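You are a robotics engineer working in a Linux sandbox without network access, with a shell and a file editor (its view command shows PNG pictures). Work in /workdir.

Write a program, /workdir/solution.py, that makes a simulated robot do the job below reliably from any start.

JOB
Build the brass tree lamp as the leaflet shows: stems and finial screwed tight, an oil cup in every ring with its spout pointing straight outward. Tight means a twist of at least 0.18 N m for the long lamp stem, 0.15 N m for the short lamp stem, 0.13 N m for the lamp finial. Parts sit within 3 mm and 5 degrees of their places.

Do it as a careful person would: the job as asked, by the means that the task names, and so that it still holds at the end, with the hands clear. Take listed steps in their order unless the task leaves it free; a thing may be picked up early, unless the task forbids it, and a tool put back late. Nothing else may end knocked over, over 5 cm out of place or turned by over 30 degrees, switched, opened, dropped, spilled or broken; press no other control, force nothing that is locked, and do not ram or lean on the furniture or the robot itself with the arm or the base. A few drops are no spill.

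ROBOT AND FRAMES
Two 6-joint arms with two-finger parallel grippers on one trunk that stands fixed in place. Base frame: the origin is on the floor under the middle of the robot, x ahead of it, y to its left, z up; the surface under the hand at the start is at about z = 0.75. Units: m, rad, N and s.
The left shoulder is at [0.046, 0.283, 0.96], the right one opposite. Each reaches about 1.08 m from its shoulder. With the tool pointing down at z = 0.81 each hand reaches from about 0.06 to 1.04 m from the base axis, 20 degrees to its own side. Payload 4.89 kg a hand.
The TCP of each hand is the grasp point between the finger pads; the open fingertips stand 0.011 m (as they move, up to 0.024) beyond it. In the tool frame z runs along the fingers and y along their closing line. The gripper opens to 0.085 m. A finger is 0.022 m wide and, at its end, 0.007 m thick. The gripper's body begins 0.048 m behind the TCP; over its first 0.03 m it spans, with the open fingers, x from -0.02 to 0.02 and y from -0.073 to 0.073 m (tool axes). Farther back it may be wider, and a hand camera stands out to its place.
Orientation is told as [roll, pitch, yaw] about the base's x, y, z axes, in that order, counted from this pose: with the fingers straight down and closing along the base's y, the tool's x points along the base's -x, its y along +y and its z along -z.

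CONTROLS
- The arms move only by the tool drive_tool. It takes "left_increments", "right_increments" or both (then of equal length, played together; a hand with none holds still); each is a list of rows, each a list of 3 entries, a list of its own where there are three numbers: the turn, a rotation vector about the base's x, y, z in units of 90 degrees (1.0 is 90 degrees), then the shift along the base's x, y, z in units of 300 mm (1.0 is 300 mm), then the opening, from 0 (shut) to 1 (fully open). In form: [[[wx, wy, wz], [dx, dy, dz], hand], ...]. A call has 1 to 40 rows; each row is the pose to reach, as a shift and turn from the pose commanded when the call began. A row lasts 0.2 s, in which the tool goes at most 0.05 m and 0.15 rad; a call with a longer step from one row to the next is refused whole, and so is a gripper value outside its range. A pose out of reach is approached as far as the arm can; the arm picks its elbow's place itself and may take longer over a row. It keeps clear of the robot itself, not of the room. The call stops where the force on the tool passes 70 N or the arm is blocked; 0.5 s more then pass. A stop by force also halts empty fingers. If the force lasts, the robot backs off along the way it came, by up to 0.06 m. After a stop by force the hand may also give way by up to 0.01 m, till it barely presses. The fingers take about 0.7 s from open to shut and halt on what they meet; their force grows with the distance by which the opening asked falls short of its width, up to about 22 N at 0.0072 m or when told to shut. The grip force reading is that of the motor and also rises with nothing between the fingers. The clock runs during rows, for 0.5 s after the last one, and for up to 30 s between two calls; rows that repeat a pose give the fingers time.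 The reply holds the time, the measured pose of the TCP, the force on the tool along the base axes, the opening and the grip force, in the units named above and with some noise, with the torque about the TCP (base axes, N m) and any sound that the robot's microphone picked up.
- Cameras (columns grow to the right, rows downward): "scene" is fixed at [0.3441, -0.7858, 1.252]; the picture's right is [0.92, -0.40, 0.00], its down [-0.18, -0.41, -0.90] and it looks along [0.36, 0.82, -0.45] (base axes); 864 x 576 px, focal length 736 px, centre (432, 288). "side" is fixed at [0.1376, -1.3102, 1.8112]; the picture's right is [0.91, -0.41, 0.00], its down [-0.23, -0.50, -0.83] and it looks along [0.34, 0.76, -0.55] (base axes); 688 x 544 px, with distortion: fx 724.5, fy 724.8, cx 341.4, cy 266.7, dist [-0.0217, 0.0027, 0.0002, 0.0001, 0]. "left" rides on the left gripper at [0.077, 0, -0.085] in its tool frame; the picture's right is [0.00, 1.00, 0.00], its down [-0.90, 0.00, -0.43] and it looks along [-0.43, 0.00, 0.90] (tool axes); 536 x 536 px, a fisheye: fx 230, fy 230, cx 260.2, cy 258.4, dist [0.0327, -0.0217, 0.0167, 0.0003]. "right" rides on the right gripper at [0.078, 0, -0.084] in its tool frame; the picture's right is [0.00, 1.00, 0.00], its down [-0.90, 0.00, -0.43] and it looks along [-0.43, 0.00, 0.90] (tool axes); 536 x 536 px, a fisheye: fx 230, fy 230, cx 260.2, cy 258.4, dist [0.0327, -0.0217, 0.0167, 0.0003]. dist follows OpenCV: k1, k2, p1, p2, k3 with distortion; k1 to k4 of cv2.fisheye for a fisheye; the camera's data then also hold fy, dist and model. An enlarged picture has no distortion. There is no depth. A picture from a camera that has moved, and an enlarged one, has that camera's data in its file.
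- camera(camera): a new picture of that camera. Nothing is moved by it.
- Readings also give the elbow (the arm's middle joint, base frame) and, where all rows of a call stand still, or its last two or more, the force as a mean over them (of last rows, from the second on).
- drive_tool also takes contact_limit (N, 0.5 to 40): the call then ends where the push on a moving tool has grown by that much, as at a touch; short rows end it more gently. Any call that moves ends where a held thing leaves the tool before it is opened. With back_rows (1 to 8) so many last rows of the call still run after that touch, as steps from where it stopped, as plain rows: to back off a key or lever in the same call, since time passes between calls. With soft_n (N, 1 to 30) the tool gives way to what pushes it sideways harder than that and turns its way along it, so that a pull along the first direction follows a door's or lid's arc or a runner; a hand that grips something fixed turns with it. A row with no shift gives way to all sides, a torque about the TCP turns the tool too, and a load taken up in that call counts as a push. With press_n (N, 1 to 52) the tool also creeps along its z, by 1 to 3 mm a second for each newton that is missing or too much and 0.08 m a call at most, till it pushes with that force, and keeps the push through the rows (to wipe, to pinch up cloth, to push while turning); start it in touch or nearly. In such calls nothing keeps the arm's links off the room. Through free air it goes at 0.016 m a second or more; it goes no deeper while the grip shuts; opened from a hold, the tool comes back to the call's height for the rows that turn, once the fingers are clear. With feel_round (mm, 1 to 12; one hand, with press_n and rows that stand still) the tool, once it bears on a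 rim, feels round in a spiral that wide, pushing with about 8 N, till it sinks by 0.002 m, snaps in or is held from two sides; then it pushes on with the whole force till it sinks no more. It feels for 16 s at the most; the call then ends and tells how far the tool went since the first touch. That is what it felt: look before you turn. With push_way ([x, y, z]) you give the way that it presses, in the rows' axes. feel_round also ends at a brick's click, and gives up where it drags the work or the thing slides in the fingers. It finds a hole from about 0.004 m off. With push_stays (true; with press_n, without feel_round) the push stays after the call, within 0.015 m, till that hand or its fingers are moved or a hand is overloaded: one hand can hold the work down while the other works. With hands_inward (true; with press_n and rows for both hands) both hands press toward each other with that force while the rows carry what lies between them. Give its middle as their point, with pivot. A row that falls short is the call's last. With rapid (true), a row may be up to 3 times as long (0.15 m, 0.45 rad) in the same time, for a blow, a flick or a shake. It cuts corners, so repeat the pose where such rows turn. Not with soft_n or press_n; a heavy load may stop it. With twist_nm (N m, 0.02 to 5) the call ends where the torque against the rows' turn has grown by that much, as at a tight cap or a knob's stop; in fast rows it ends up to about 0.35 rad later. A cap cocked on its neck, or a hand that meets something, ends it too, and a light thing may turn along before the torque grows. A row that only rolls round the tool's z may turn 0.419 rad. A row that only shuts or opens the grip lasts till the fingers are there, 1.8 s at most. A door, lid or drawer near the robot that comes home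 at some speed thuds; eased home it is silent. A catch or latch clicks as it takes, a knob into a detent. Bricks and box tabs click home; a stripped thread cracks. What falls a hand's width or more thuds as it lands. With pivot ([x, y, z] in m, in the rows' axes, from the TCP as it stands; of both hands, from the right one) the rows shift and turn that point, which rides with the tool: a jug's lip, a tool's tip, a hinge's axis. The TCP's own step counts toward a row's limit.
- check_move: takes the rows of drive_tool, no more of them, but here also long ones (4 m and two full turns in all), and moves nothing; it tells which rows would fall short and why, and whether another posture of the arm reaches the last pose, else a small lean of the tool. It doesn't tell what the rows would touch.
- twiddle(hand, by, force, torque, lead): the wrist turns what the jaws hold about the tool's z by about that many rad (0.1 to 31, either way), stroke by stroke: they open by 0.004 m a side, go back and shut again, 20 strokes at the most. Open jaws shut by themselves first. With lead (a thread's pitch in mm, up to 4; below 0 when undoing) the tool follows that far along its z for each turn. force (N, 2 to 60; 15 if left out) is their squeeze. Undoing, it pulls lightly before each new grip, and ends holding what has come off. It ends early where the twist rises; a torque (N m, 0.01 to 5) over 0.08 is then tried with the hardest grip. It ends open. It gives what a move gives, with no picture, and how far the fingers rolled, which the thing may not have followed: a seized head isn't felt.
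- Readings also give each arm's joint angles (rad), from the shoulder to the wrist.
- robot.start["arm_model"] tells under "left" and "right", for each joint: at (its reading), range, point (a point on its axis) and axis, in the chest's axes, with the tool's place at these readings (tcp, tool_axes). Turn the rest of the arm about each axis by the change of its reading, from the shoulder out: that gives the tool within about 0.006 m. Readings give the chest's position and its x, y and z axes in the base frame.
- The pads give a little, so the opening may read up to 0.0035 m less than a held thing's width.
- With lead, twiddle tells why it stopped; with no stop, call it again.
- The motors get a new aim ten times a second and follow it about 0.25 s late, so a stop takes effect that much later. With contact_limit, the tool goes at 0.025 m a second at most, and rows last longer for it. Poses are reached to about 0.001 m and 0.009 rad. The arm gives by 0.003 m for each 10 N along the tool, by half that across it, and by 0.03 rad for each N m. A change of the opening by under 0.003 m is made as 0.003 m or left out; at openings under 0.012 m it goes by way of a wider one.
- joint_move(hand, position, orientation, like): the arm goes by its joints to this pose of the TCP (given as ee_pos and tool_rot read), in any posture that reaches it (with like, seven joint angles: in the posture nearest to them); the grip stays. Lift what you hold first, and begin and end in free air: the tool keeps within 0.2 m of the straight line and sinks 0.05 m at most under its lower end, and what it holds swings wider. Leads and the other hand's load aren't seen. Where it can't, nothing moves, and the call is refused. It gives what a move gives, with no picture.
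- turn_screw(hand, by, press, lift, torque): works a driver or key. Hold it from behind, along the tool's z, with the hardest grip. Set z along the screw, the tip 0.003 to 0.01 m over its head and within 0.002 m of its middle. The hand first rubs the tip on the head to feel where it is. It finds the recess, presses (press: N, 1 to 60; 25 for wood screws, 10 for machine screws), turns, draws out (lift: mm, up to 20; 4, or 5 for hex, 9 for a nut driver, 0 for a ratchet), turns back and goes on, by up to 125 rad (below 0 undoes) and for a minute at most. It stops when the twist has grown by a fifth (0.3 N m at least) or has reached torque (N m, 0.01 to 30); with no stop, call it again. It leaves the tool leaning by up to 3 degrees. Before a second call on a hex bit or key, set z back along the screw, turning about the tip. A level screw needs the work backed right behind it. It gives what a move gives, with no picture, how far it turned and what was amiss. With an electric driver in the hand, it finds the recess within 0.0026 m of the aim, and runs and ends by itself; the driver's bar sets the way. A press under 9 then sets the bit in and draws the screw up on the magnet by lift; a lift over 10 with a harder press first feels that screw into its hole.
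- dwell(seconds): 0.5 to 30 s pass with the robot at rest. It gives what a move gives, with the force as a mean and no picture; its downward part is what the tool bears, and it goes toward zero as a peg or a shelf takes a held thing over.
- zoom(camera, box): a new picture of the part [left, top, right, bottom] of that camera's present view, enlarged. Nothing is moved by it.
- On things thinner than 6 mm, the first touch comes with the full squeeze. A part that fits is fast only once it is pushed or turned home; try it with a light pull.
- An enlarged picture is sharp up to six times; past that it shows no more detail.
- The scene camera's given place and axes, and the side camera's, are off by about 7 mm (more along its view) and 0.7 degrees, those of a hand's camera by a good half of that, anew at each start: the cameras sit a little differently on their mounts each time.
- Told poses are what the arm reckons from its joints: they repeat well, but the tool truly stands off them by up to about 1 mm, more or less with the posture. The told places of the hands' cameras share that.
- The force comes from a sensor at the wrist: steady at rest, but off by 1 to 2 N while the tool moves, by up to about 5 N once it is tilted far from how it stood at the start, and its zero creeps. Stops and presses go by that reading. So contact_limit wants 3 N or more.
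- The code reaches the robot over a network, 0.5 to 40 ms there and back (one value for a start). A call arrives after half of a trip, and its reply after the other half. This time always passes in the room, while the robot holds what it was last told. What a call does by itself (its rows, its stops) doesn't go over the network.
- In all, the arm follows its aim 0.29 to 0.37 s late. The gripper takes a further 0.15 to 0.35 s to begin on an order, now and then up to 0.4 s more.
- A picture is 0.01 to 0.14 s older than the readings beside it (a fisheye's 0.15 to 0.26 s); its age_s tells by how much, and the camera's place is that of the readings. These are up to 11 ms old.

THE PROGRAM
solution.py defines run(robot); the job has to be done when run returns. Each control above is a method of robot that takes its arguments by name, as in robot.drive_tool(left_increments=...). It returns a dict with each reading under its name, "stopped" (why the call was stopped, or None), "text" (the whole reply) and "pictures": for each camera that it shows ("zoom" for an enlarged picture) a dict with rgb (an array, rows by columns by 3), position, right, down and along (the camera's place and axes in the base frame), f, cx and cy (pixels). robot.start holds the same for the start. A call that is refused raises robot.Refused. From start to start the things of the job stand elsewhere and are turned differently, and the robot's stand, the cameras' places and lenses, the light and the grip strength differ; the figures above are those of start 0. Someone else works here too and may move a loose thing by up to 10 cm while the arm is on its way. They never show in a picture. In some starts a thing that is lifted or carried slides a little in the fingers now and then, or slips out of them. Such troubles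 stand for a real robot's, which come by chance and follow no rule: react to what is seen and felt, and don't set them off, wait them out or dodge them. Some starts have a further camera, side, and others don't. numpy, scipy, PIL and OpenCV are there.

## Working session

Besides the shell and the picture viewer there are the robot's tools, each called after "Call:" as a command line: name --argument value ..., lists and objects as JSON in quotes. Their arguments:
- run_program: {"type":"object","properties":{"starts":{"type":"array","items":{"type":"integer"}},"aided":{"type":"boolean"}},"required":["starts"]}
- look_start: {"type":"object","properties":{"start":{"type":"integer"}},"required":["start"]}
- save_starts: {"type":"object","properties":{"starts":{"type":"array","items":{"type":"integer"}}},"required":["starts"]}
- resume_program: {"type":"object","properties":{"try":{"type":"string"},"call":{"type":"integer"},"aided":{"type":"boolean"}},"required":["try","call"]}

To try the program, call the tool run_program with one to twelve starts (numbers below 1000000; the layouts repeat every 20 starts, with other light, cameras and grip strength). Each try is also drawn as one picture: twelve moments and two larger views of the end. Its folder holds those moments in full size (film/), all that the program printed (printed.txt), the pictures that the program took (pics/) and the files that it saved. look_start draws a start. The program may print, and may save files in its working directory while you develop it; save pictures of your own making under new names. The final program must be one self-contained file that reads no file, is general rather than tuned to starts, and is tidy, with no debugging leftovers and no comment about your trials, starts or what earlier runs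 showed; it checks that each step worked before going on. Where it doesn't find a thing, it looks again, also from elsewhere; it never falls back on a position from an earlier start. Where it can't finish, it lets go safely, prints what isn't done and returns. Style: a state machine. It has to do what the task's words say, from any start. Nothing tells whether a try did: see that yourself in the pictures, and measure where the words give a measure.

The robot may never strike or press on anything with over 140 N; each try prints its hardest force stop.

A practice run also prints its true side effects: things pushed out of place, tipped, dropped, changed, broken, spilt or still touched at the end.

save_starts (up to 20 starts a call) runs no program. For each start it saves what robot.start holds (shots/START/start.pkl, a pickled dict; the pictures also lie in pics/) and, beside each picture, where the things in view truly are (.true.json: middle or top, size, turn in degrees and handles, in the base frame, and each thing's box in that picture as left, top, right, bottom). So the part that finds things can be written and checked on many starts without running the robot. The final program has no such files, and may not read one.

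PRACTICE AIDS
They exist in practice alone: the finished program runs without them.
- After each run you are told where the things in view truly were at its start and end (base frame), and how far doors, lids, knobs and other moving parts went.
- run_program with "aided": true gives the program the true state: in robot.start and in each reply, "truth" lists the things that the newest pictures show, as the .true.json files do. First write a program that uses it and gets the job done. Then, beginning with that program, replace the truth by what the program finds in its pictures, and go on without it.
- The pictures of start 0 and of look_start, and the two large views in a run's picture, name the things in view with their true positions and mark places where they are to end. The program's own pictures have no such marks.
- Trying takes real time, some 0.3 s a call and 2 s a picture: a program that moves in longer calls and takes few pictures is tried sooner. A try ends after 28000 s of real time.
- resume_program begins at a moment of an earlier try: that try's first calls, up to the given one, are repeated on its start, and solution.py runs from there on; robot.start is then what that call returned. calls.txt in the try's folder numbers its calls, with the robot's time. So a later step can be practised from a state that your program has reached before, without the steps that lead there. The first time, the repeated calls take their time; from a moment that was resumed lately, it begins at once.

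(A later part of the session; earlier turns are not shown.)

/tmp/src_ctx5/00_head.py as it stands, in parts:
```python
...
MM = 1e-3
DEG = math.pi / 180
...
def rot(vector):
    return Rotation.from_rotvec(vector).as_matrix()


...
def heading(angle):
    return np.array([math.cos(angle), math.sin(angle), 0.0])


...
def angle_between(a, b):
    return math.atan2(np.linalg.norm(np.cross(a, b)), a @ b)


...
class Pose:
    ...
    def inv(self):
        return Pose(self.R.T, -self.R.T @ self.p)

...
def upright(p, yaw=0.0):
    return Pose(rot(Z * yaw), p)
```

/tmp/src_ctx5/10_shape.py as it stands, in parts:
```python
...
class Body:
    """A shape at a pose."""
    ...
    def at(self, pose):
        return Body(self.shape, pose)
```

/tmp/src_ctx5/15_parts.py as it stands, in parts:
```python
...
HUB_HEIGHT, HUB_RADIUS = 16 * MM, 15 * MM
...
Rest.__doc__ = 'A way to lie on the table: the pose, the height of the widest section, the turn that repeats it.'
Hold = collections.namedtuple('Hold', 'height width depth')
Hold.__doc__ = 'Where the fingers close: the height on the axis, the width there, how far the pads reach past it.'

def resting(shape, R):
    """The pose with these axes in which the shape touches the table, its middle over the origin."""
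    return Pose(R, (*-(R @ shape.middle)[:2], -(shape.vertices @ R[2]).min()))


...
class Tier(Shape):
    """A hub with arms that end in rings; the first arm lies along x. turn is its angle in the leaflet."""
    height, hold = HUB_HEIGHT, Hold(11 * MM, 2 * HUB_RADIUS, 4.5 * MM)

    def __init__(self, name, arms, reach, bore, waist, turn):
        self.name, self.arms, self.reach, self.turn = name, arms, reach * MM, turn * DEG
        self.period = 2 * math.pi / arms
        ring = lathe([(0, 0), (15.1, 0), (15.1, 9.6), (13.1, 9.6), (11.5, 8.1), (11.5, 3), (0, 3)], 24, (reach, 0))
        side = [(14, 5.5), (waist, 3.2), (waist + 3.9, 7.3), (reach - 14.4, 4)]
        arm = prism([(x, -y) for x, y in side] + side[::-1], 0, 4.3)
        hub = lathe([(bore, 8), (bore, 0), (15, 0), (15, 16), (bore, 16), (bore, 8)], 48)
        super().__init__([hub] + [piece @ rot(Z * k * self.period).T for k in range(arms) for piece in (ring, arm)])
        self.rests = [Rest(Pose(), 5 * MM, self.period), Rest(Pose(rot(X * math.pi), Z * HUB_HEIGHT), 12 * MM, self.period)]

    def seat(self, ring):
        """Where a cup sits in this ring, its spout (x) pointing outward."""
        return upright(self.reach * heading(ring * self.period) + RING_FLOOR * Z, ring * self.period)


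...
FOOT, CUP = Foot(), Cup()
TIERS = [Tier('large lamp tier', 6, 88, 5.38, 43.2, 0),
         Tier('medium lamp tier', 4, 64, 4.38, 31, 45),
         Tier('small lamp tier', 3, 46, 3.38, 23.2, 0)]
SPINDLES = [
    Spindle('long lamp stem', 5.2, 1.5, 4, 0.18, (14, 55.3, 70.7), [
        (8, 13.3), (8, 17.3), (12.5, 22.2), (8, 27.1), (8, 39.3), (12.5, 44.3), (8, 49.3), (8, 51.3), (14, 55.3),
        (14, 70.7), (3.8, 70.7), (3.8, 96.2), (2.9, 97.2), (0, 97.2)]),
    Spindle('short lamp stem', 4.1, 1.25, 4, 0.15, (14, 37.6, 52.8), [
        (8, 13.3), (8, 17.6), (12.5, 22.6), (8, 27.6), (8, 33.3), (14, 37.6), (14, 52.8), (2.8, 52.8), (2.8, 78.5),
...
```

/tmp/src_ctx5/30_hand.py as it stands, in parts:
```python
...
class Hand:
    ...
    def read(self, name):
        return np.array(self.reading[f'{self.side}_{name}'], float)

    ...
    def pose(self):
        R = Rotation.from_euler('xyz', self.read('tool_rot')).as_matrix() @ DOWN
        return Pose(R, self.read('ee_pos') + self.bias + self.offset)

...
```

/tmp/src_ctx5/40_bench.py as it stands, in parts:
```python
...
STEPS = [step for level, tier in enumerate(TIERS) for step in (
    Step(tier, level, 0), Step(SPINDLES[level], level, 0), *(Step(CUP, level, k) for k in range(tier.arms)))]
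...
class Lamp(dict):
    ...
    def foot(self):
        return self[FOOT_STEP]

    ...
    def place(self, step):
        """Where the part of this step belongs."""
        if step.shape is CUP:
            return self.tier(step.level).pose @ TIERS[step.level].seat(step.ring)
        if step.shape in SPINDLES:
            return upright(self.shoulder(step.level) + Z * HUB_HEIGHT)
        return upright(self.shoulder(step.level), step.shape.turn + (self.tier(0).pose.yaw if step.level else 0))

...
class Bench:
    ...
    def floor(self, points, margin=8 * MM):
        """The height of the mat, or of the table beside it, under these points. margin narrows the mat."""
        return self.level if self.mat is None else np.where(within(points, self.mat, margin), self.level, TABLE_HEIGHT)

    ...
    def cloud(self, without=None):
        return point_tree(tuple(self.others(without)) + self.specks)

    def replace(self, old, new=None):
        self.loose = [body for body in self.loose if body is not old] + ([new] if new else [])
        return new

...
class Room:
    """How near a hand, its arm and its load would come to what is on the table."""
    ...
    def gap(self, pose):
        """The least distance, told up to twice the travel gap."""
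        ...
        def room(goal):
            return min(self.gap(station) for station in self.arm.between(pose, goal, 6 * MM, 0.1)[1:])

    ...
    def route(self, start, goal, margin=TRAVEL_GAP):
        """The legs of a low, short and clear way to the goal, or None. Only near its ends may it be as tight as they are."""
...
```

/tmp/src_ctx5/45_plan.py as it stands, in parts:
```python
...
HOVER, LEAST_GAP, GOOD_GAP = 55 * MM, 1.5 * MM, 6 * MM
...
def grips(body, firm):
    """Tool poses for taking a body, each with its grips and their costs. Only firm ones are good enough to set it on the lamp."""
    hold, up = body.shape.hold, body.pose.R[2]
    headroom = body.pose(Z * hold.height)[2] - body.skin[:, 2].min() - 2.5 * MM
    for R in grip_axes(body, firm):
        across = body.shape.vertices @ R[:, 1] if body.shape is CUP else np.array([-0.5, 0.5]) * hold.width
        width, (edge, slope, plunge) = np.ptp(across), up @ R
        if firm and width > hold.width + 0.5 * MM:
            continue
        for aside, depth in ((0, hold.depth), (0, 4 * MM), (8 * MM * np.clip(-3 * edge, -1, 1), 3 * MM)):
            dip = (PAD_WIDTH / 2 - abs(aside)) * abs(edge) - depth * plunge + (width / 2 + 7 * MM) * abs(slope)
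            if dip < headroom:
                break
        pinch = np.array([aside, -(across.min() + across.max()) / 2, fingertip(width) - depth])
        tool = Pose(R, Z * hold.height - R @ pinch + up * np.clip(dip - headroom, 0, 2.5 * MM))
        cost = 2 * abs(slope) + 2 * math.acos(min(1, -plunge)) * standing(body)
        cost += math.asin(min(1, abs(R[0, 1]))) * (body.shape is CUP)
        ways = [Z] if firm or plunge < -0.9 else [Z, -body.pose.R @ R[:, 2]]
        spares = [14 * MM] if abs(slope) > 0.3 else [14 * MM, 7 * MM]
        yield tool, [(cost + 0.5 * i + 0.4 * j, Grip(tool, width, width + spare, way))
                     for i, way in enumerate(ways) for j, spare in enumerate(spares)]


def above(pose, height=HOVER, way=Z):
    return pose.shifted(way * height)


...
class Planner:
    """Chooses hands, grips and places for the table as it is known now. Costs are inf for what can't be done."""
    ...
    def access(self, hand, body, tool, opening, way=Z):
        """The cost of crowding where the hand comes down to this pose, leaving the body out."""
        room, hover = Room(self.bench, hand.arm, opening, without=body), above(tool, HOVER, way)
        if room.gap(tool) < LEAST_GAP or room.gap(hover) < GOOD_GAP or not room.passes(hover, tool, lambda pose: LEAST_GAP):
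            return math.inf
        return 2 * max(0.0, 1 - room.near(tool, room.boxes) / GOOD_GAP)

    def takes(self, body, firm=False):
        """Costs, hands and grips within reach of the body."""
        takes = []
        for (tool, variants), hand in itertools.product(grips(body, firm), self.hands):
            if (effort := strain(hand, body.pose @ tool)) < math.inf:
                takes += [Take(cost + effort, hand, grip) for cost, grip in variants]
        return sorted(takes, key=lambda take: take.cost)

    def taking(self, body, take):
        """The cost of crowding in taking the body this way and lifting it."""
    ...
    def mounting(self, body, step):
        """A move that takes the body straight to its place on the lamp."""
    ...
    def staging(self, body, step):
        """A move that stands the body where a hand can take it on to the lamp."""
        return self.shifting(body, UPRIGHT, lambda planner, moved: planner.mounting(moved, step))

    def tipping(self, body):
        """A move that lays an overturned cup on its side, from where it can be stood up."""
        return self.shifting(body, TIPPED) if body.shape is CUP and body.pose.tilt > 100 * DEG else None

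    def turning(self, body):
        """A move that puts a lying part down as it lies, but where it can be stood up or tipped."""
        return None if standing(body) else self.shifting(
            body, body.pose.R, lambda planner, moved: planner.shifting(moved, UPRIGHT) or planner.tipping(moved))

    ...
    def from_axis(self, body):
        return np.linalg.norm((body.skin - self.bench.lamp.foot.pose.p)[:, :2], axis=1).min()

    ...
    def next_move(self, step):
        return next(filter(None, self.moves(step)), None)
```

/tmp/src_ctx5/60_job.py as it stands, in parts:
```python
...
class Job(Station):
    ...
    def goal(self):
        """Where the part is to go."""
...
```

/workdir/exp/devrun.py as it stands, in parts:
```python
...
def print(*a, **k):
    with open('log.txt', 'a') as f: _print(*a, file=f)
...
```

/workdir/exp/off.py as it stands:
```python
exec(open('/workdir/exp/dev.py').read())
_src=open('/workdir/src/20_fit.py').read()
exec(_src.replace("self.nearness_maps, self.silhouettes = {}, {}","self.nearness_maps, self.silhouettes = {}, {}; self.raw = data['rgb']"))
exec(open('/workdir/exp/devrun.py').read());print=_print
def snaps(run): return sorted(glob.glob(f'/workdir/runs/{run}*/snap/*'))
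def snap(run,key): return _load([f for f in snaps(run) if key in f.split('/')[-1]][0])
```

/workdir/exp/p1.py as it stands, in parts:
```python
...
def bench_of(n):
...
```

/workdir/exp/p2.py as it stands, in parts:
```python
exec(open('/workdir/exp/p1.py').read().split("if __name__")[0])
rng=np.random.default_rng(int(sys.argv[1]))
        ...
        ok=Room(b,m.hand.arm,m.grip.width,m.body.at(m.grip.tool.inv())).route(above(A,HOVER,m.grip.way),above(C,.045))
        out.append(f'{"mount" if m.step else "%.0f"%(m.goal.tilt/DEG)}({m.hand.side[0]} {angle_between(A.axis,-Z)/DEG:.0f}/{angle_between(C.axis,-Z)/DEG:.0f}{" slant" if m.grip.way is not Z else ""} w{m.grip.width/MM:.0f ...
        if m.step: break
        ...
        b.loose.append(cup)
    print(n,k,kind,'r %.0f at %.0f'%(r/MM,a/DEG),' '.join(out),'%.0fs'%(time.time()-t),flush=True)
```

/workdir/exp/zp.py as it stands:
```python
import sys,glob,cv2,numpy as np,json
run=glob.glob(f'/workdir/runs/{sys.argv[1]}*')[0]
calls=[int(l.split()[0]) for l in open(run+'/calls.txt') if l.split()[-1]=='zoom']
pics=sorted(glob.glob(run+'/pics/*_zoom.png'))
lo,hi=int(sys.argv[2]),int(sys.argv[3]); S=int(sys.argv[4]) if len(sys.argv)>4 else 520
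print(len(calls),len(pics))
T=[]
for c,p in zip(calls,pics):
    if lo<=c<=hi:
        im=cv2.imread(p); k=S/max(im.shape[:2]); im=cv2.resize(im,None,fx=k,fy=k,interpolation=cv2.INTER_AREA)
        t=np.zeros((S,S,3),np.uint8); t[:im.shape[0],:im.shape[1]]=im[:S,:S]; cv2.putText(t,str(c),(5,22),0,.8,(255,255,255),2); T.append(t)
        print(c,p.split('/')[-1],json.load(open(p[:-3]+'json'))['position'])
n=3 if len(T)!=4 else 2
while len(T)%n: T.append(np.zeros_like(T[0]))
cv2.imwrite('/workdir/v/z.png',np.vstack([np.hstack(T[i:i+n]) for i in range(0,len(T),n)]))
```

View /workdir/v/z.png

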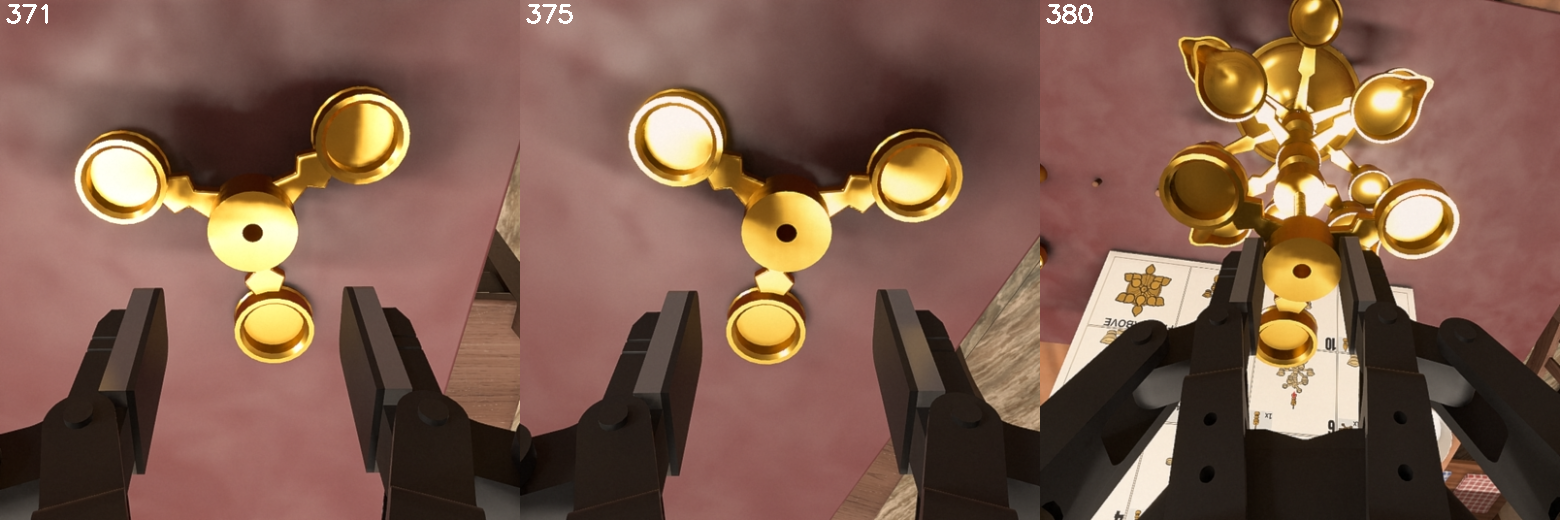

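```bash
cd /workdir && python3 exp/zp.py 025_start1209 455 494 460
```

```text
121 121
457 507_zoom.png [0.7572, -0.2771, 0.9498]
462 513_zoom.png [0.6609, 0.2534, 1.173]
469 520_zoom.png [0.6498, 0.2506, 1.1792]
472 523_zoom.png [0.8356, 0.2795, 1.1526]
474 525_zoom.png [0.5212, 0.3159, 1.1514]
476 527_zoom.png [0.6483, 0.0261, 1.1526]
478 529_zoom.png [0.6674, 0.2071, 1.2598]
480 531_zoom.png [0.6265, 0.2707, 1.1669]
485 536_zoom.png [0.6297, 0.2747, 1.1565]
492 544_zoom.png [0.6313, 0.2733, 1.1666]
```

View /workdir/v/z.png

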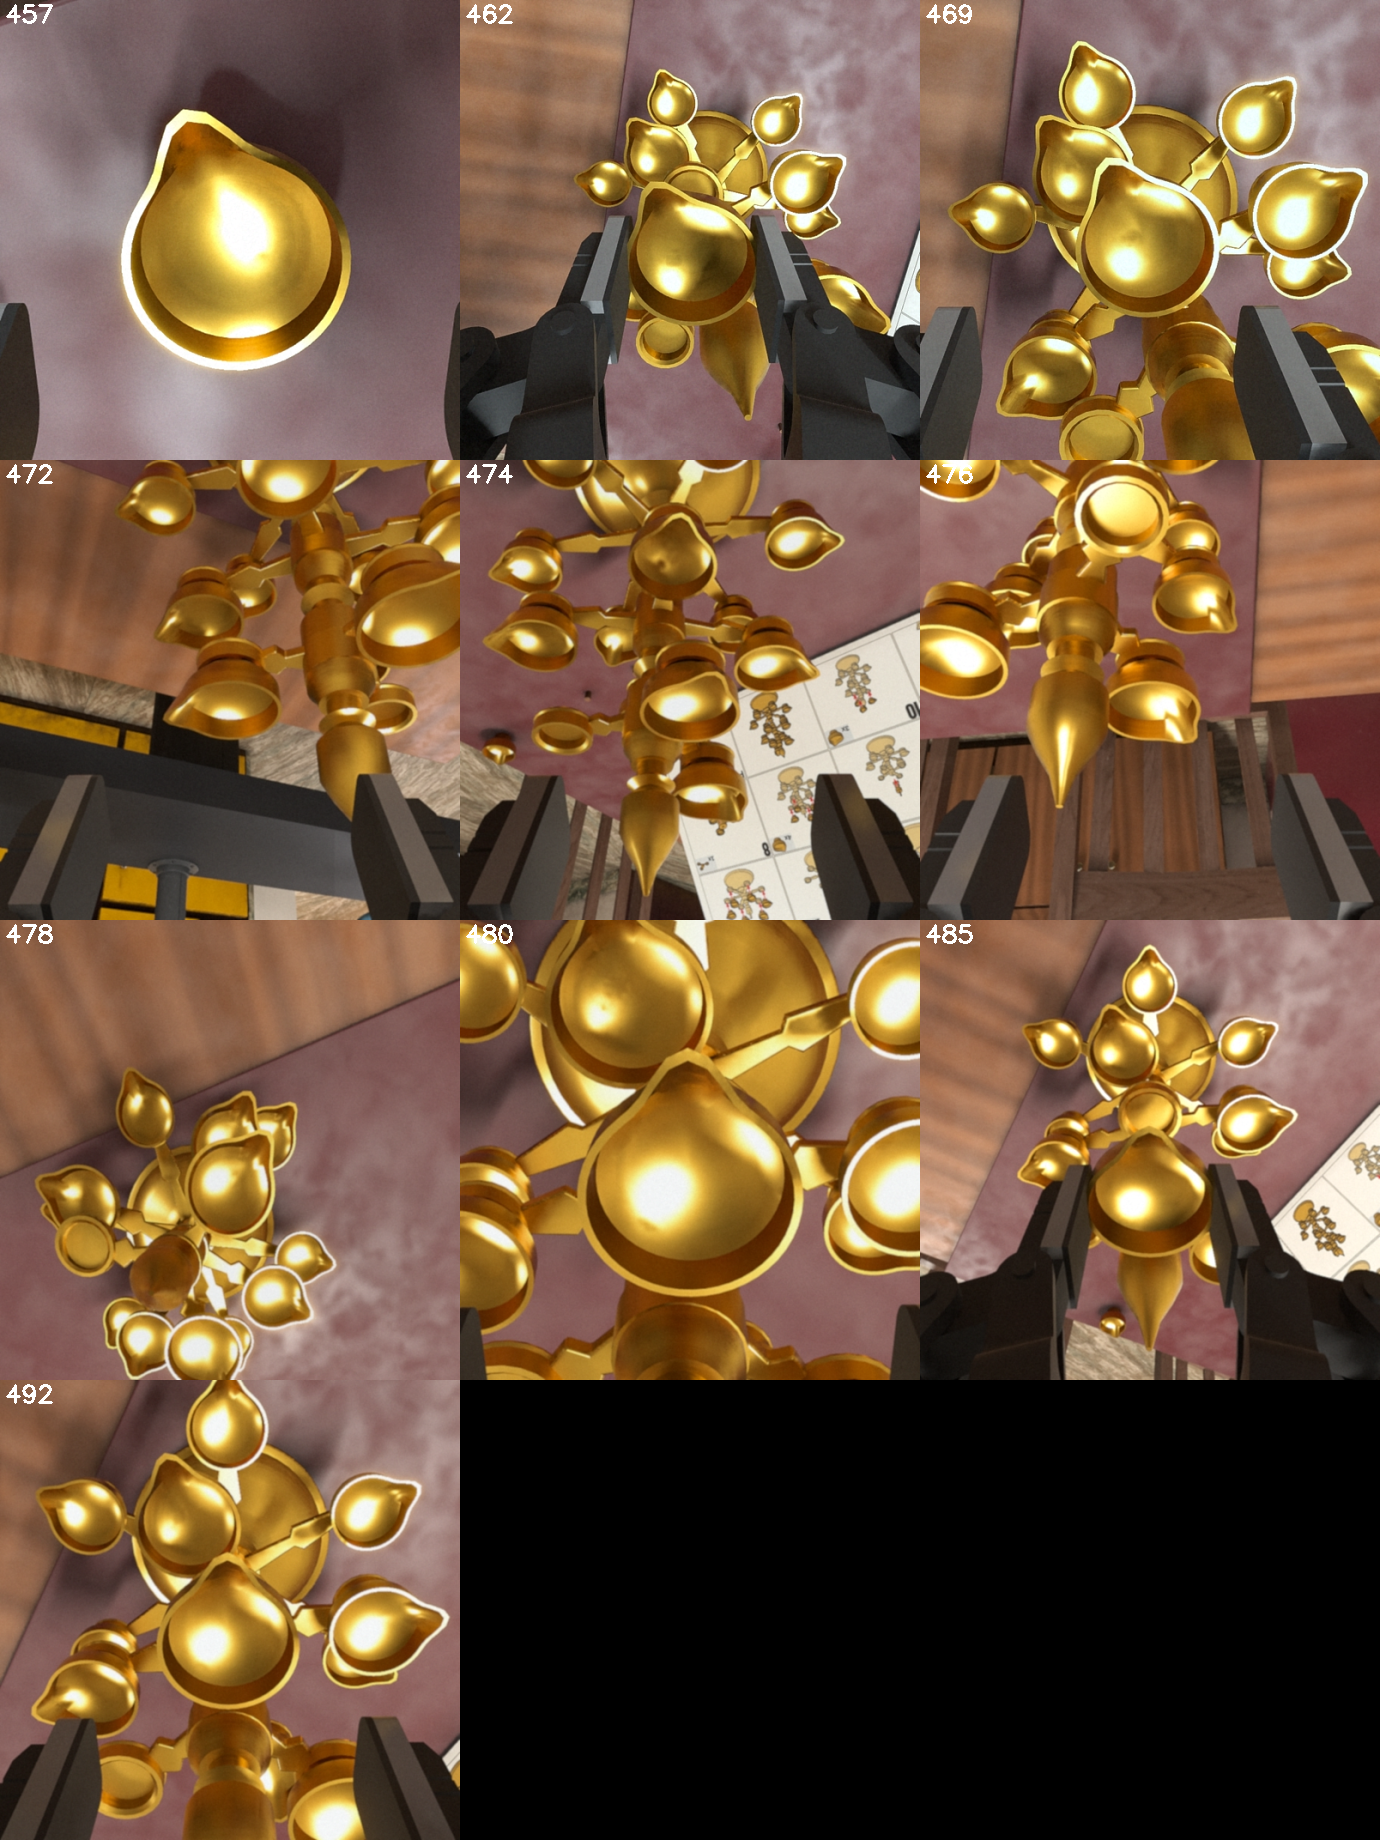

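```bash
cd /workdir && python3 - <<'E'
import re
p='src/15_parts.py'; s=open(p).read()
s=s.replace("""Hold = collections.namedtuple('Hold', 'height width depth')
Hold.__doc__ = 'Where the fingers close: the height on the axis, the width there, how far the pads reach past it.'""",
'''Hold = collections.namedtuple('Hold', 'height width depth spare', defaults=[14 * MM])
Hold.__doc__ = """Where the fingers close: the height on the axis, the width there, how far the pads reach past it,
and how much wider they may open."""''')
s=s.replace("""    height, hold = HUB_HEIGHT, Hold(11 * MM, 2 * HUB_RADIUS, 4.5 * MM)
""","""    height = HUB_HEIGHT
""")
s=s.replace("""        self.period = 2 * math.pi / arms
        ring""","""        self.period = 2 * math.pi / arms
        self.hold = Hold(11 * MM, 2 * HUB_RADIUS, 4.5 * MM, min(14, reach - 39) * MM)
        ring""")
open(p,'w').write(s)
p='src/45_plan.py'; s=open(p).read()
s=s.replace("spares = [14 * MM] if abs(slope) > 0.3 else [14 * MM, 7 * MM]","spares = [hold.spare] + [7 * MM] * bool(abs(slope) < 0.3 and hold.spare > 7 * MM)")
open(p,'w').write(s)
E
cat exp/dev.py exp/p1.py exp/rect.py; ls runs/024_start8/snap | tail -22 | tr '\n' ' '
```

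```text
import glob,pickle,sys,time
sys.path.insert(0,'/workdir/exp')
import rect
for _f in sorted(glob.glob('/workdir/src/*.py')):
    exec(compile(open(_f).read(),_f,'exec'))
NOM=Pose(np.array([[0,1,0],[-0.90286,0,-0.42993],[-0.42993,0,0.90286]]).T,[0.0769,0,-0.0843])
def oldpic(e,mount=NOM,ee=False):
    p=e['pic'];C=Rotation.from_matrix(np.stack([p['right'],p['down'],p['along']],1)).as_matrix()
    tool=Pose(C,p['position'])@NOM.inv()
    if ee: tool=Pose(tool.R,e['p'])
    P=Picture(p,tool,mount,np.full(3,255.));P.raw=p['rgb'];return P
def overlay(P,bodies,others=(),s=1,crop=None,txt=''):
    im=cv2.resize(np.clip(P.raw,0,255).astype(np.uint8),None,fx=s,fy=s,interpolation=cv2.INTER_CUBIC)
    for k,b in enumerate(bodies):
        idx=P.visible_edges(b,list(bodies[:k])+list(bodies[k+1:])+list(others),most=3000)
        if not len(idx): continue
        px,n=P.edge_pixels(b,idx);st,w=P.find_edges(px,n,3.)
        lim=max(1.2,0.25*MM*P.pixels_per_metre(b.middle))
        for q,a,c in zip(px,st,w):
            cv2.circle(im,tuple(np.round(((q+.5)*s-.5)*16).astype(int)),14,(0,160,0) if c>0 and abs(a)<lim else (0,60,255),-1,cv2.LINE_AA,4)
    if txt: cv2.putText(im,txt,(4,14),0,.5,(0,255,255),1)
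    return im
def aspic(P):
    C=P.camera
    return dict(position=C.p,right=C.R[:,0],down=C.R[:,1],along=C.R[:,2],f=P.f,cx=P.centre[0]+.5,cy=P.centre[1]+.5,rgb=P.raw)
def morph(shape,lofts):
    import copy
    s=copy.copy(shape);V=np.concatenate([l.reshape(-1,3) for l in lofts]);s.vertices=V
    s.points=V[s.ends[:,0]]*(1-s.along[:,None])+V[s.ends[:,1]]*s.along[:,None];return s
np.set_printoptions(precision=3,suppress=True,linewidth=160)
def load(run,mounts=None):
    d=pickle.load(open(f'/workdir/runs/{run}/log.pkl','rb'));out={}
    for side,L in d['log'].items():
        white=np.max([white_level(e[1]['rgb']) for e in L[:1]],0)
        for tag,data,R,p,op in L:
            tool=Pose(R,p)
            P=Picture(data,tool,mounts[side] if mounts else TOLD_MOUNT,white,[Body(Shape([box_loft(*b) for b in gripper_boxes(op)[:8]],spacing=1.0),tool)]);P.raw=data['rgb']
            out.setdefault(side,{}).setdefault(tag,[]).append(P)
    return out,d['truth']
RUNS=['009_start%d'%s for s in (1,4,8,10,13,18)]
def cload(r):
    M=pickle.load(open('/workdir/exp/mounts.pkl','rb'))[r]
    D,T=load(r,{s:Pose(*M[s][:2]) for s in M})
    return D,M
def aligned(r):
    D,M=cload(r);d=M['right'][2]-M['left'][2]
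    for L in D['left'].values():
        for P in L: P.tool=P.tool.shifted(d);P.camera=P.camera.shifted(d)
    return D,M['right'][2]
def planview(plan,bodies=(),h=0,s=1.):
    im=np.dstack([plan.layer(h,lambda p:p.raw[...,c].astype(np.float32))[0] for c in range(3)]).clip(0,255).astype(np.uint8)
    for b in bodies:
        if b.shape.radius>.2: pts=b.skin[b.skin[:,2]<plan.level+.01]
        else: pts=b.skin[::3]
        im[plan.cells(pts)]=(0,255,0) if b.shape not in SPINDLES else [(0,255,255),(0,80,255),(255,255,255)][SPINDLES.index(b.shape)]
    return cv2.resize(np.ascontiguousarray(im.transpose(1,0,2)[::-1,::-1]),None,fx=s,fy=s)
exec(open('/workdir/exp/dev.py').read())
NAMES={s.name:s for s in PARTS}
class FakeHand:
    def __init__(s,start,side): s.side,s.arm,s.load=side,Arm(start,side),None
def bench_of(n):
    d=pickle.load(open(f'/workdir/exp/bench_{n}.pkl','rb'));b=Bench();b.level=d['foot'][2];b.unseen=0
    b.leaflet=Body(LEAFLET_WITH_STAND,Pose(*d['leaflet']));b.mat=d['mat'];b.lamp[FOOT_STEP]=Body(FOOT,upright(d['foot']))
    b.loose=[Body(NAMES[k],Pose(R,p)) for k,R,p in d['loose']]
    class S: skin=d['specks']
    b.specks=(S,)
    x,y=np.meshgrid(np.arange(b.mat[0,0]+.04,b.mat[1,0]-.04,.01),np.arange(b.mat[0,1]+.04,b.mat[1,1]-.04,.01))
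    b.bare=np.column_stack([x.ravel(),y.ravel(),np.full(x.size,b.level)])
    st=pickle.load(open(f'/workdir/shots/{n}/start.pkl','rb'))
    return b,[FakeHand(st,s) for s in('left','right')]
if __name__=='__main__':
  for n in map(int,sys.argv[1:]):
    b,hands=bench_of(n);print('== start',n)
    for it in range(28):
        step=next((s for s in STEPS if s not in b.lamp),None)
        if not step: break
        t=time.time()
        m=Planner(b,hands).next_move(step)
        if not m: print('FAIL',describe(step),time.time()-t);break
        t=time.time()-t;a,c=m.body.pose@m.grip.tool,m.goal@m.grip.tool
        t2=time.time();b.replace(m.body)
        r=len(Room(b,m.hand.arm,m.body.shape.hold.width,m.body.at(m.grip.tool.inv())).route(above(a,HOVER,m.grip.way),above(c,.045)) or [])
        if t>4 or not m.step or m.body.shape is not CUP or r not in (3,4): print(f'{m.body.shape.name:17s} {"mount" if m.step else "stand" if m.goal.tilt<.1 else "lay  "} {m.hand.side[0]} from {a.p[:2]} to {c.p[:2]} lean {angle_between(a.axis,-Z)/DEG:.0f}/{angle_between(c.axis,-Z)/DEG:.0f} roll {m.hand.arm.roll(a):.1f}/{m.hand.arm.roll(c):.1f} op {m.grip.opening/MM:.0f} {t:.1f}s route {r} {time.time()-t2:.1f}s')
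        if m.step: b.lamp[m.step]=m.body.at(m.goal)
        else: b.replace(None,m.body.at(m.goal))
import numpy as np,cv2,pickle
def proj(p,P):
    d=P-p['position'];z=d@p['along']
    return np.stack([p['cx']+p['f']*(d@p['right'])/z,p['cy']+p['f']*(d@p['down'])/z],-1)
def rect(p,c,u,v,w,h,s=10,grid=5):
    c=np.array(c,float);u=np.array(u,float);v=np.array(v,float)
    a=(np.arange(int(w*s))-w*s/2)/s/1000;b=-(np.arange(int(h*s))-h*s/2)/s/1000
    P=c+a[None,:,None]*u+b[:,None,None]*v
    uv=proj(p,P).astype(np.float32)-.5
    im=cv2.remap(p['rgb'],uv[...,0],uv[...,1],cv2.INTER_CUBIC)
    o=im.copy()
    if grid:
        for k in range(-int(w/2//grid),int(w/2//grid)+1):
            x=int(w*s/2+k*grid*s);cv2.line(o,(x,0),(x,im.shape[0]),(0,255,255),1);cv2.putText(im,str(k*grid),(x+1,10),0,.33,(255,255,255))
        for k in range(-int(h/2//grid),int(h/2//grid)+1):
            y=int(h*s/2-k*grid*s);cv2.line(o,(0,y),(im.shape[1],y),(0,255,255),1);cv2.putText(im,str(k*grid),(1,y-1),0,.33,(255,255,255))
        im=cv2.addWeighted(im,.7,o,.3,0)
    return im
def save(ims,cols,out='v/a.png'):
    w=max(i.shape[1] for i in ims);h=max(i.shape[0] for i in ims)
    M=np.zeros((h*((len(ims)+cols-1)//cols),w*cols,3),np.uint8)
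    for k,i in enumerate(ims): M[k//cols*h:k//cols*h+i.shape[0],k%cols*w:k%cols*w+i.shape[1]]=i
    cv2.imwrite(out,M[...,::-1])
0638_check.pics 0638_check.pkl 0639_choose.pics 0639_choose.pkl 0649_choose.pkl 0649_recover.pkl 0649_search.pics 0649_search.pkl 0703_choose.pics 0703_choose.pkl 0703_recover.pkl 0713_choose.pkl 0713_recover.pkl 0713_search.pics 0713_search.pkl 0767_choose.pics 0767_choose.pkl 0767_recover.pkl 0777_choose.pkl 0777_finish.pkl 0777_recover.pkl end.pkl 
```

View /workdir/runs/024_start8/film.png

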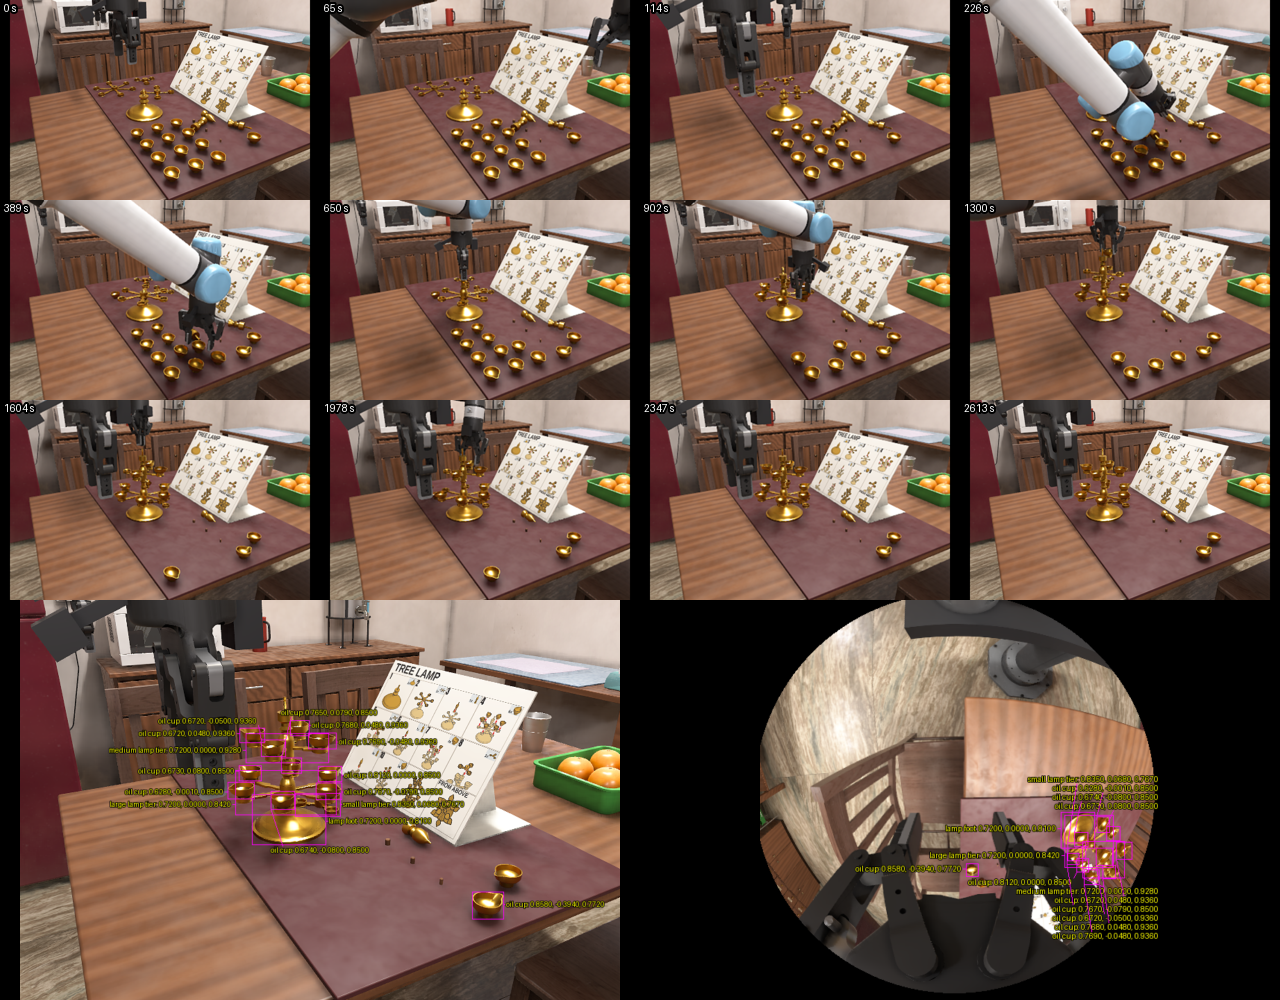

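```bash
cd /workdir && for d in runs/0*; do f=$d/log.txt; [ -f $f ] || continue; grep -B6 -E "^[a-z]+: .*(left the tool;|has left the fingers)" $f | grep -v "(made)" | grep -E "approach |^[a-z]+: " | cut -c1-170 | sed "s|^|$(basename $d) |"; done | tail -60; ls runs | wc -l
```

```text
016_start0 [99 t=273 cpu=85] approach l long lamp stem [0.628 0.356 0.808] -> long lamp stem
016_start0 grasp: the left hand was stopped: stopped in row 7 (left hand): the held thing left the tool; the commanded pose is now the measured one
016_start0 [370 t=1208 cpu=157] approach l small lamp tier [0.842 0.398 0.768] -> small lamp tier
016_start0 grasp: the left hand was stopped: stopped in row 8 (left hand): the held thing left the tool; the commanded pose is now the measured one
016_start2 [185 t=617 cpu=99] approach r oil cup [ 0.774 -0.132  0.772] -> oil cup 5 of the large lamp tier
016_start2 carry: the right hand was stopped: stopped in row 9 (right hand): the held thing left the tool; the commanded pose is now the measured one
016_start2 aim: the part has left the fingers
016_start2 [195 t=643 cpu=101] approach r oil cup [ 0.626 -0.132  0.772] -> oil cup 5 of the large lamp tier
016_start2 grasp: the right hand was stopped: stopped in row 9 (right hand): the held thing left the tool; the commanded pose is now the measured one
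016_start2 aim: the part has left the fingers
018_start3 [84 t=227 cpu=42] approach l long lamp stem [0.678 0.186 0.807] -> long lamp stem tilt 0->0 lean 0 w 28
018_start3 grasp: the left hand was stopped: stopped in row 5 (left hand): the held thing left the tool; the commanded pose is now the measured one
018_start6 [464 t=1357 cpu=176] approach r oil cup [ 0.647 -0.26   0.773] -> oil cup 1 of the medium lamp tier tilt 0->0 lean 0 w 41
018_start6 grasp: the right hand was stopped: stopped in row 7 (right hand): the held thing left the tool; the commanded pose is now the measured one
021_start7 [216 t=693 cpu=86] approach r oil cup [ 0.574 -0.234  0.772] -> oil cup 6 of the large lamp tier tilt 0->0 lean 0 w 41
021_start7 grasp: the right hand was stopped: stopped in row 5 (right hand): the held thing left the tool; the commanded pose is now the measured one
021_start7 [386 t=1236 cpu=134] approach r lamp finial [ 0.904 -0.283  0.772] -> [ 0.636 -0.284  0.759] tilt 92->0 lean 47 w 26
021_start7 grasp: the right hand was stopped: stopped in row 5 (right hand): the held thing left the tool; the commanded pose is now the measured one
023_start14 [159 t=422 cpu=75] approach r long lamp stem [ 0.85  -0.271  0.772] -> [ 0.806 -0.234  0.758] tilt 90->0 lean 40 w 28
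023_start14 grasp: the right hand was stopped: stopped in row 8 (right hand): the held thing left the tool; the commanded pose is now the measured one
023_start14 [177 t=473 cpu=82] approach r long lamp stem [ 0.871 -0.281  0.772] -> [ 0.816 -0.234  0.758] tilt 90->0 lean 33 w 28
023_start14 carry: the right hand was stopped: stopped in row 9 (right hand): the held thing left the tool; the commanded pose is now the measured one
023_start14 [302 t=869 cpu=110] approach r oil cup [ 0.647 -0.235  0.771] -> oil cup 4 of the large lamp tier tilt 0->0 lean 0 w 41
023_start14 grasp: the right hand was stopped: stopped in row 6 (right hand): the held thing left the tool; the commanded pose is now the measured one
023_start15 [73 t=204 cpu=51] approach r long lamp stem [ 0.801 -0.033  0.773] -> [0.626 0.236 0.759] tilt 90->0 lean 45 w 28
023_start15 grasp: the right hand was stopped: stopped in row 6 (right hand): the held thing left the tool; the commanded pose is now the measured one
023_start6 [262 t=784 cpu=94] approach l medium lamp tier [0.616 0.307 0.769] -> medium lamp tier tilt 0->0 lean 0 w 30
023_start6 grasp: the left hand was stopped: stopped in row 9 (left hand): the held thing left the tool; the commanded pose is now the measured one
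023_start6 [408 t=1250 cpu=130] approach l small lamp tier [0.84  0.398 0.769] -> small lamp tier tilt 0->0 lean 0 w 30
023_start6 grasp: the left hand was stopped: stopped in row 6 (left hand): the held thing left the tool; the commanded pose is now the measured one
023_start6 [508 t=1632 cpu=156] approach r oil cup [ 0.574 -0.335  0.773] -> oil cup 2 of the small lamp tier tilt 0->0 lean 0 w 41
023_start6 grasp: the right hand was stopped: stopped in row 6 (right hand): the held thing left the tool; the commanded pose is now the measured one
024_start0 [80 t=226 cpu=54] approach l large lamp tier [0.651 0.355 0.768] -> large lamp tier tilt 0->0 lean 0 w 30
024_start0 carry: the left hand was stopped: stopped in row 4 (left hand): the held thing left the tool; the commanded pose is now the measured one
52
```

```bash
cd /workdir && cat > exp/p3.py <<'E'
exec(open('/workdir/exp/p1.py').read().split("if __name__")[0])
rng=np.random.default_rng(int(sys.argv[1]))
def side(rng):
    return rot(Z*rng.uniform(0,6.3))@rot(-Y*58*DEG)@rot(Z*rng.choice([-150,150,-90,60,0,120])*DEG)
KINDS=sys.argv[3].split(',')
for trial in range(int(sys.argv[2])):
    n=rng.choice([1,4,8,10,13,18]);b,hands=bench_of(n);kind=rng.choice(KINDS)
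    group={'up':[CUP],'down':[CUP],'side':[CUP],'tier':TIERS,'flip':TIERS,'lying':SPINDLES}[kind]
    k=rng.choice([i for i,s in enumerate(STEPS) if s.shape in group]);P=Planner(b,hands)
    for s in STEPS[:k+1]:
        x=min((x for x in b.loose if x.shape is s.shape),key=P.from_axis);b.replace(x)
        if s is not STEPS[k]: b.lamp[s]=x.at(b.lamp.place(s))
    for x in list(b.loose):
        if P.from_axis(x)<.13: b.replace(x)
    step=STEPS[k];sh=step.shape
    while True:
        spin=rot(Z*rng.uniform(0,6.3))
        R=side(rng) if kind=='side' else spin@(sh.rests[0] if kind in('up','tier') else sh.rests[1]).pose.R
        r,a=rng.uniform(.085,.2),rng.uniform(-3.14,3.14);p=b.lamp.foot.pose.p+r*heading(a);p[2]=b.floor(p,0)
        cup=Body(sh,upright(p)@resting(sh,R))
        if b.cloud().query(cup.skin)[0].min()>1.5*MM: break
    b.loose.append(cup);out=[];t=time.time()
    for it in range(6):
        P=Planner(b,hands)
        m=P.mounting(cup,step) or (P.staging(cup,step) or P.tipping(cup) or P.turning(cup) or getattr(P,'dragging',lambda b:None)(cup))
        if not m: out.append('FAIL');break
        A,C=m.body.pose@m.grip.tool,m.goal@m.grip.tool;b.replace(cup)
        ok=Room(b,m.hand.arm,m.grip.width,m.body.at(m.grip.tool.inv())).route(above(A,HOVER,m.grip.way),above(C,.045),4*MM)
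        out.append(f'{"mount" if m.step else "%.0f"%(m.goal.tilt/DEG)}({m.hand.side[0]} {angle_between(A.axis,-Z)/DEG:.0f}/{angle_between(C.axis,-Z)/DEG:.0f}{" slant" if m.grip.way is not Z else ""} w{m.grip.width/MM:.0f}{"" if ok else " NOROUTE"})')
        if m.step: break
        cup=cup.at(m.goal)
        if sh is CUP and 70<m.goal.tilt/DEG<90: cup=cup.at(upright((*m.goal.p[:2],b.level))@resting(CUP,side(rng)))
        b.loose.append(cup)
    print(n,k,kind,'r %.0f at %.0f'%(r/MM,a/DEG),' '.join(out),'%.0fs'%(time.time()-t),flush=True)
E
(timeout 560 python3 exp/p3.py 1 60 up,down,side > /tmp/p3a.txt 2>&1 &) ; timeout 560 python3 exp/p3.py 2 60 tier,lying > /tmp/p3b.txt 2>&1; sleep 2; for f in /tmp/p3a.txt /tmp/p3b.txt; do wc -l $f; grep -E "FAIL|NOROUTE" $f; done
```

```text
21 /tmp/p3a.txt
1 12 down r 155 at 150 FAIL 13s
60 /tmp/p3b.txt
18 0 tier r 189 at 132 FAIL 1s
13 0 tier r 196 at 176 FAIL 0s
8 14 tier r 126 at -148 FAIL 1s
10 0 tier r 194 at -141 FAIL 1s
18 8 tier r 151 at -178 FAIL 1s
10 15 lying r 90 at 75 FAIL 4s
1 14 tier r 137 at 148 FAIL 1s
10 1 lying r 85 at 158 FAIL 4s
8 0 tier r 184 at 145 FAIL 0s
8 15 lying r 98 at 87 FAIL 6s
10 14 tier r 138 at -24 FAIL 0s
8 15 lying r 127 at 67 FAIL 5s
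18 9 lying r 107 at -31 FAIL 5s
```

```bash
cd /workdir && pkill -f p3.py; cat /tmp/p3a.txt | cut -c1-150; cat > exp/p4.py <<'E'
exec(open('/workdir/exp/off.py').read())
job,name,n=snap('024_start8','0767_choose.pkl')
b=job.bench;step=next(s for s in STEPS if s not in b.lamp)
t=[x for x in b.loose if x.shape is step.shape][0];print(t.pose.p,t.pose.yaw/DEG,b.lamp.foot.pose.p,b.leaflet.pose.p,b.leaflet.pose.yaw/DEG)
P=Planner(b,job.hands)
for firm in (True,False):
    T=P.takes(t,firm);c=collections.Counter()
    for k in T[::1 if firm else 5]:
        tool=t.pose@k.grip.tool;room=Room(b,k.hand.arm,k.grip.opening,without=t)
        c[(room.gap(tool)>LEAST_GAP,P.access(k.hand,t,tool,k.grip.opening,k.grip.way)<9e9,P.taking(t,k)<9e9)]+=1
    print(firm,len(T),c)
t0=time.time();m=P.next_move(step);print(m and (m.hand.side,m.goal.p,m.step,(t.pose@m.grip.tool).axis,m.grip.way),time.time()-t0)
E
python3 exp/p4.py
```

```text
8 13 down r 194 at -68 180(r 45/45 w41) 78(r 52/50 w41) 0(r 13/45 w46) mount(r 0/0 w41) 12s
4 5 side r 172 at 14 0(l 27/45 w46) mount(r 0/0 w41) 5s
13 7 up r 137 at -132 mount(r 15/15 w41) 2s
13 7 down r 115 at 90 78(l 60/42 w41) 0(l 13/45 w50) mount(l 0/0 w41) 14s
8 18 up r 168 at 15 0(l 7/7 w49) mount(l 0/0 w41) 16s
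18 13 up r 144 at -138 mount(r 15/15 w41) 2s
1 12 down r 155 at 150 FAIL 13s
8 13 up r 92 at 51 0(l 30/30 slant w42) mount(l 0/0 w41) 30s
10 17 side r 144 at 4 0(r 58/0 slant w50) mount(l 15/15 w41) 6s
18 13 side r 176 at -111 0(r 5/53 w41) mount(r 0/0 w41) 7s
13 16 down r 181 at -78 78(r 60/42 w41) 0(r 51/7 w41) mount(r 15/15 w41) 5s
10 16 side r 188 at -28 0(r 20/38 w41) mount(r 15/15 w41) 7s
8 11 down r 162 at 151 180(l 45/45 w41) 78(l 60/42 w41) 0(l 51/7 w50) mount(l 0/0 w41) 17s
18 12 up r 173 at -104 mount(r 0/0 w41) 0s
18 6 side r 128 at -66 0(r 43/15 w41) mount(r 0/0 w41) 4s
1 13 side r 115 at -28 0(r 28/68 slant w41) mount(r 0/0 w41) 7s
10 6 up r 168 at 55 mount(l 0/0 w41) 4s
10 7 up r 158 at 112 mount(l 0/0 w41) 3s
4 18 down r 200 at -92 180(r 0/0 w41) 78(r 60/42 w41) 0(r 58/0 w46) mount(r 0/0 w41) 15s
4 17 up r 165 at -134 mount(r 0/0 w41) 1s
4 6 up r 182 at 81 mount(l 0/0 w41) 4s
10 5 down r 98 at -107 180(r 45/45 slant w41) 78(l 60/42 w41) 0(l 13/45 w50) mount(l 0/0 w41) 26s
4 13 up r 197 at 99 mount(r 15/15 w41) 9s
4 16 up r 154 at 150 mount(r 15/15 w41) 5s
[0.825 0.062 0.759] 29.0174650634823 [ 0.721 -0.001  0.758] [ 0.951 -0.006  0.759] -0.02877034526952256
True 68 Counter({(np.False_, False, False): 68})
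False 46 Counter({(np.False_, False, False): 10})
None 1.5653314590454102
```

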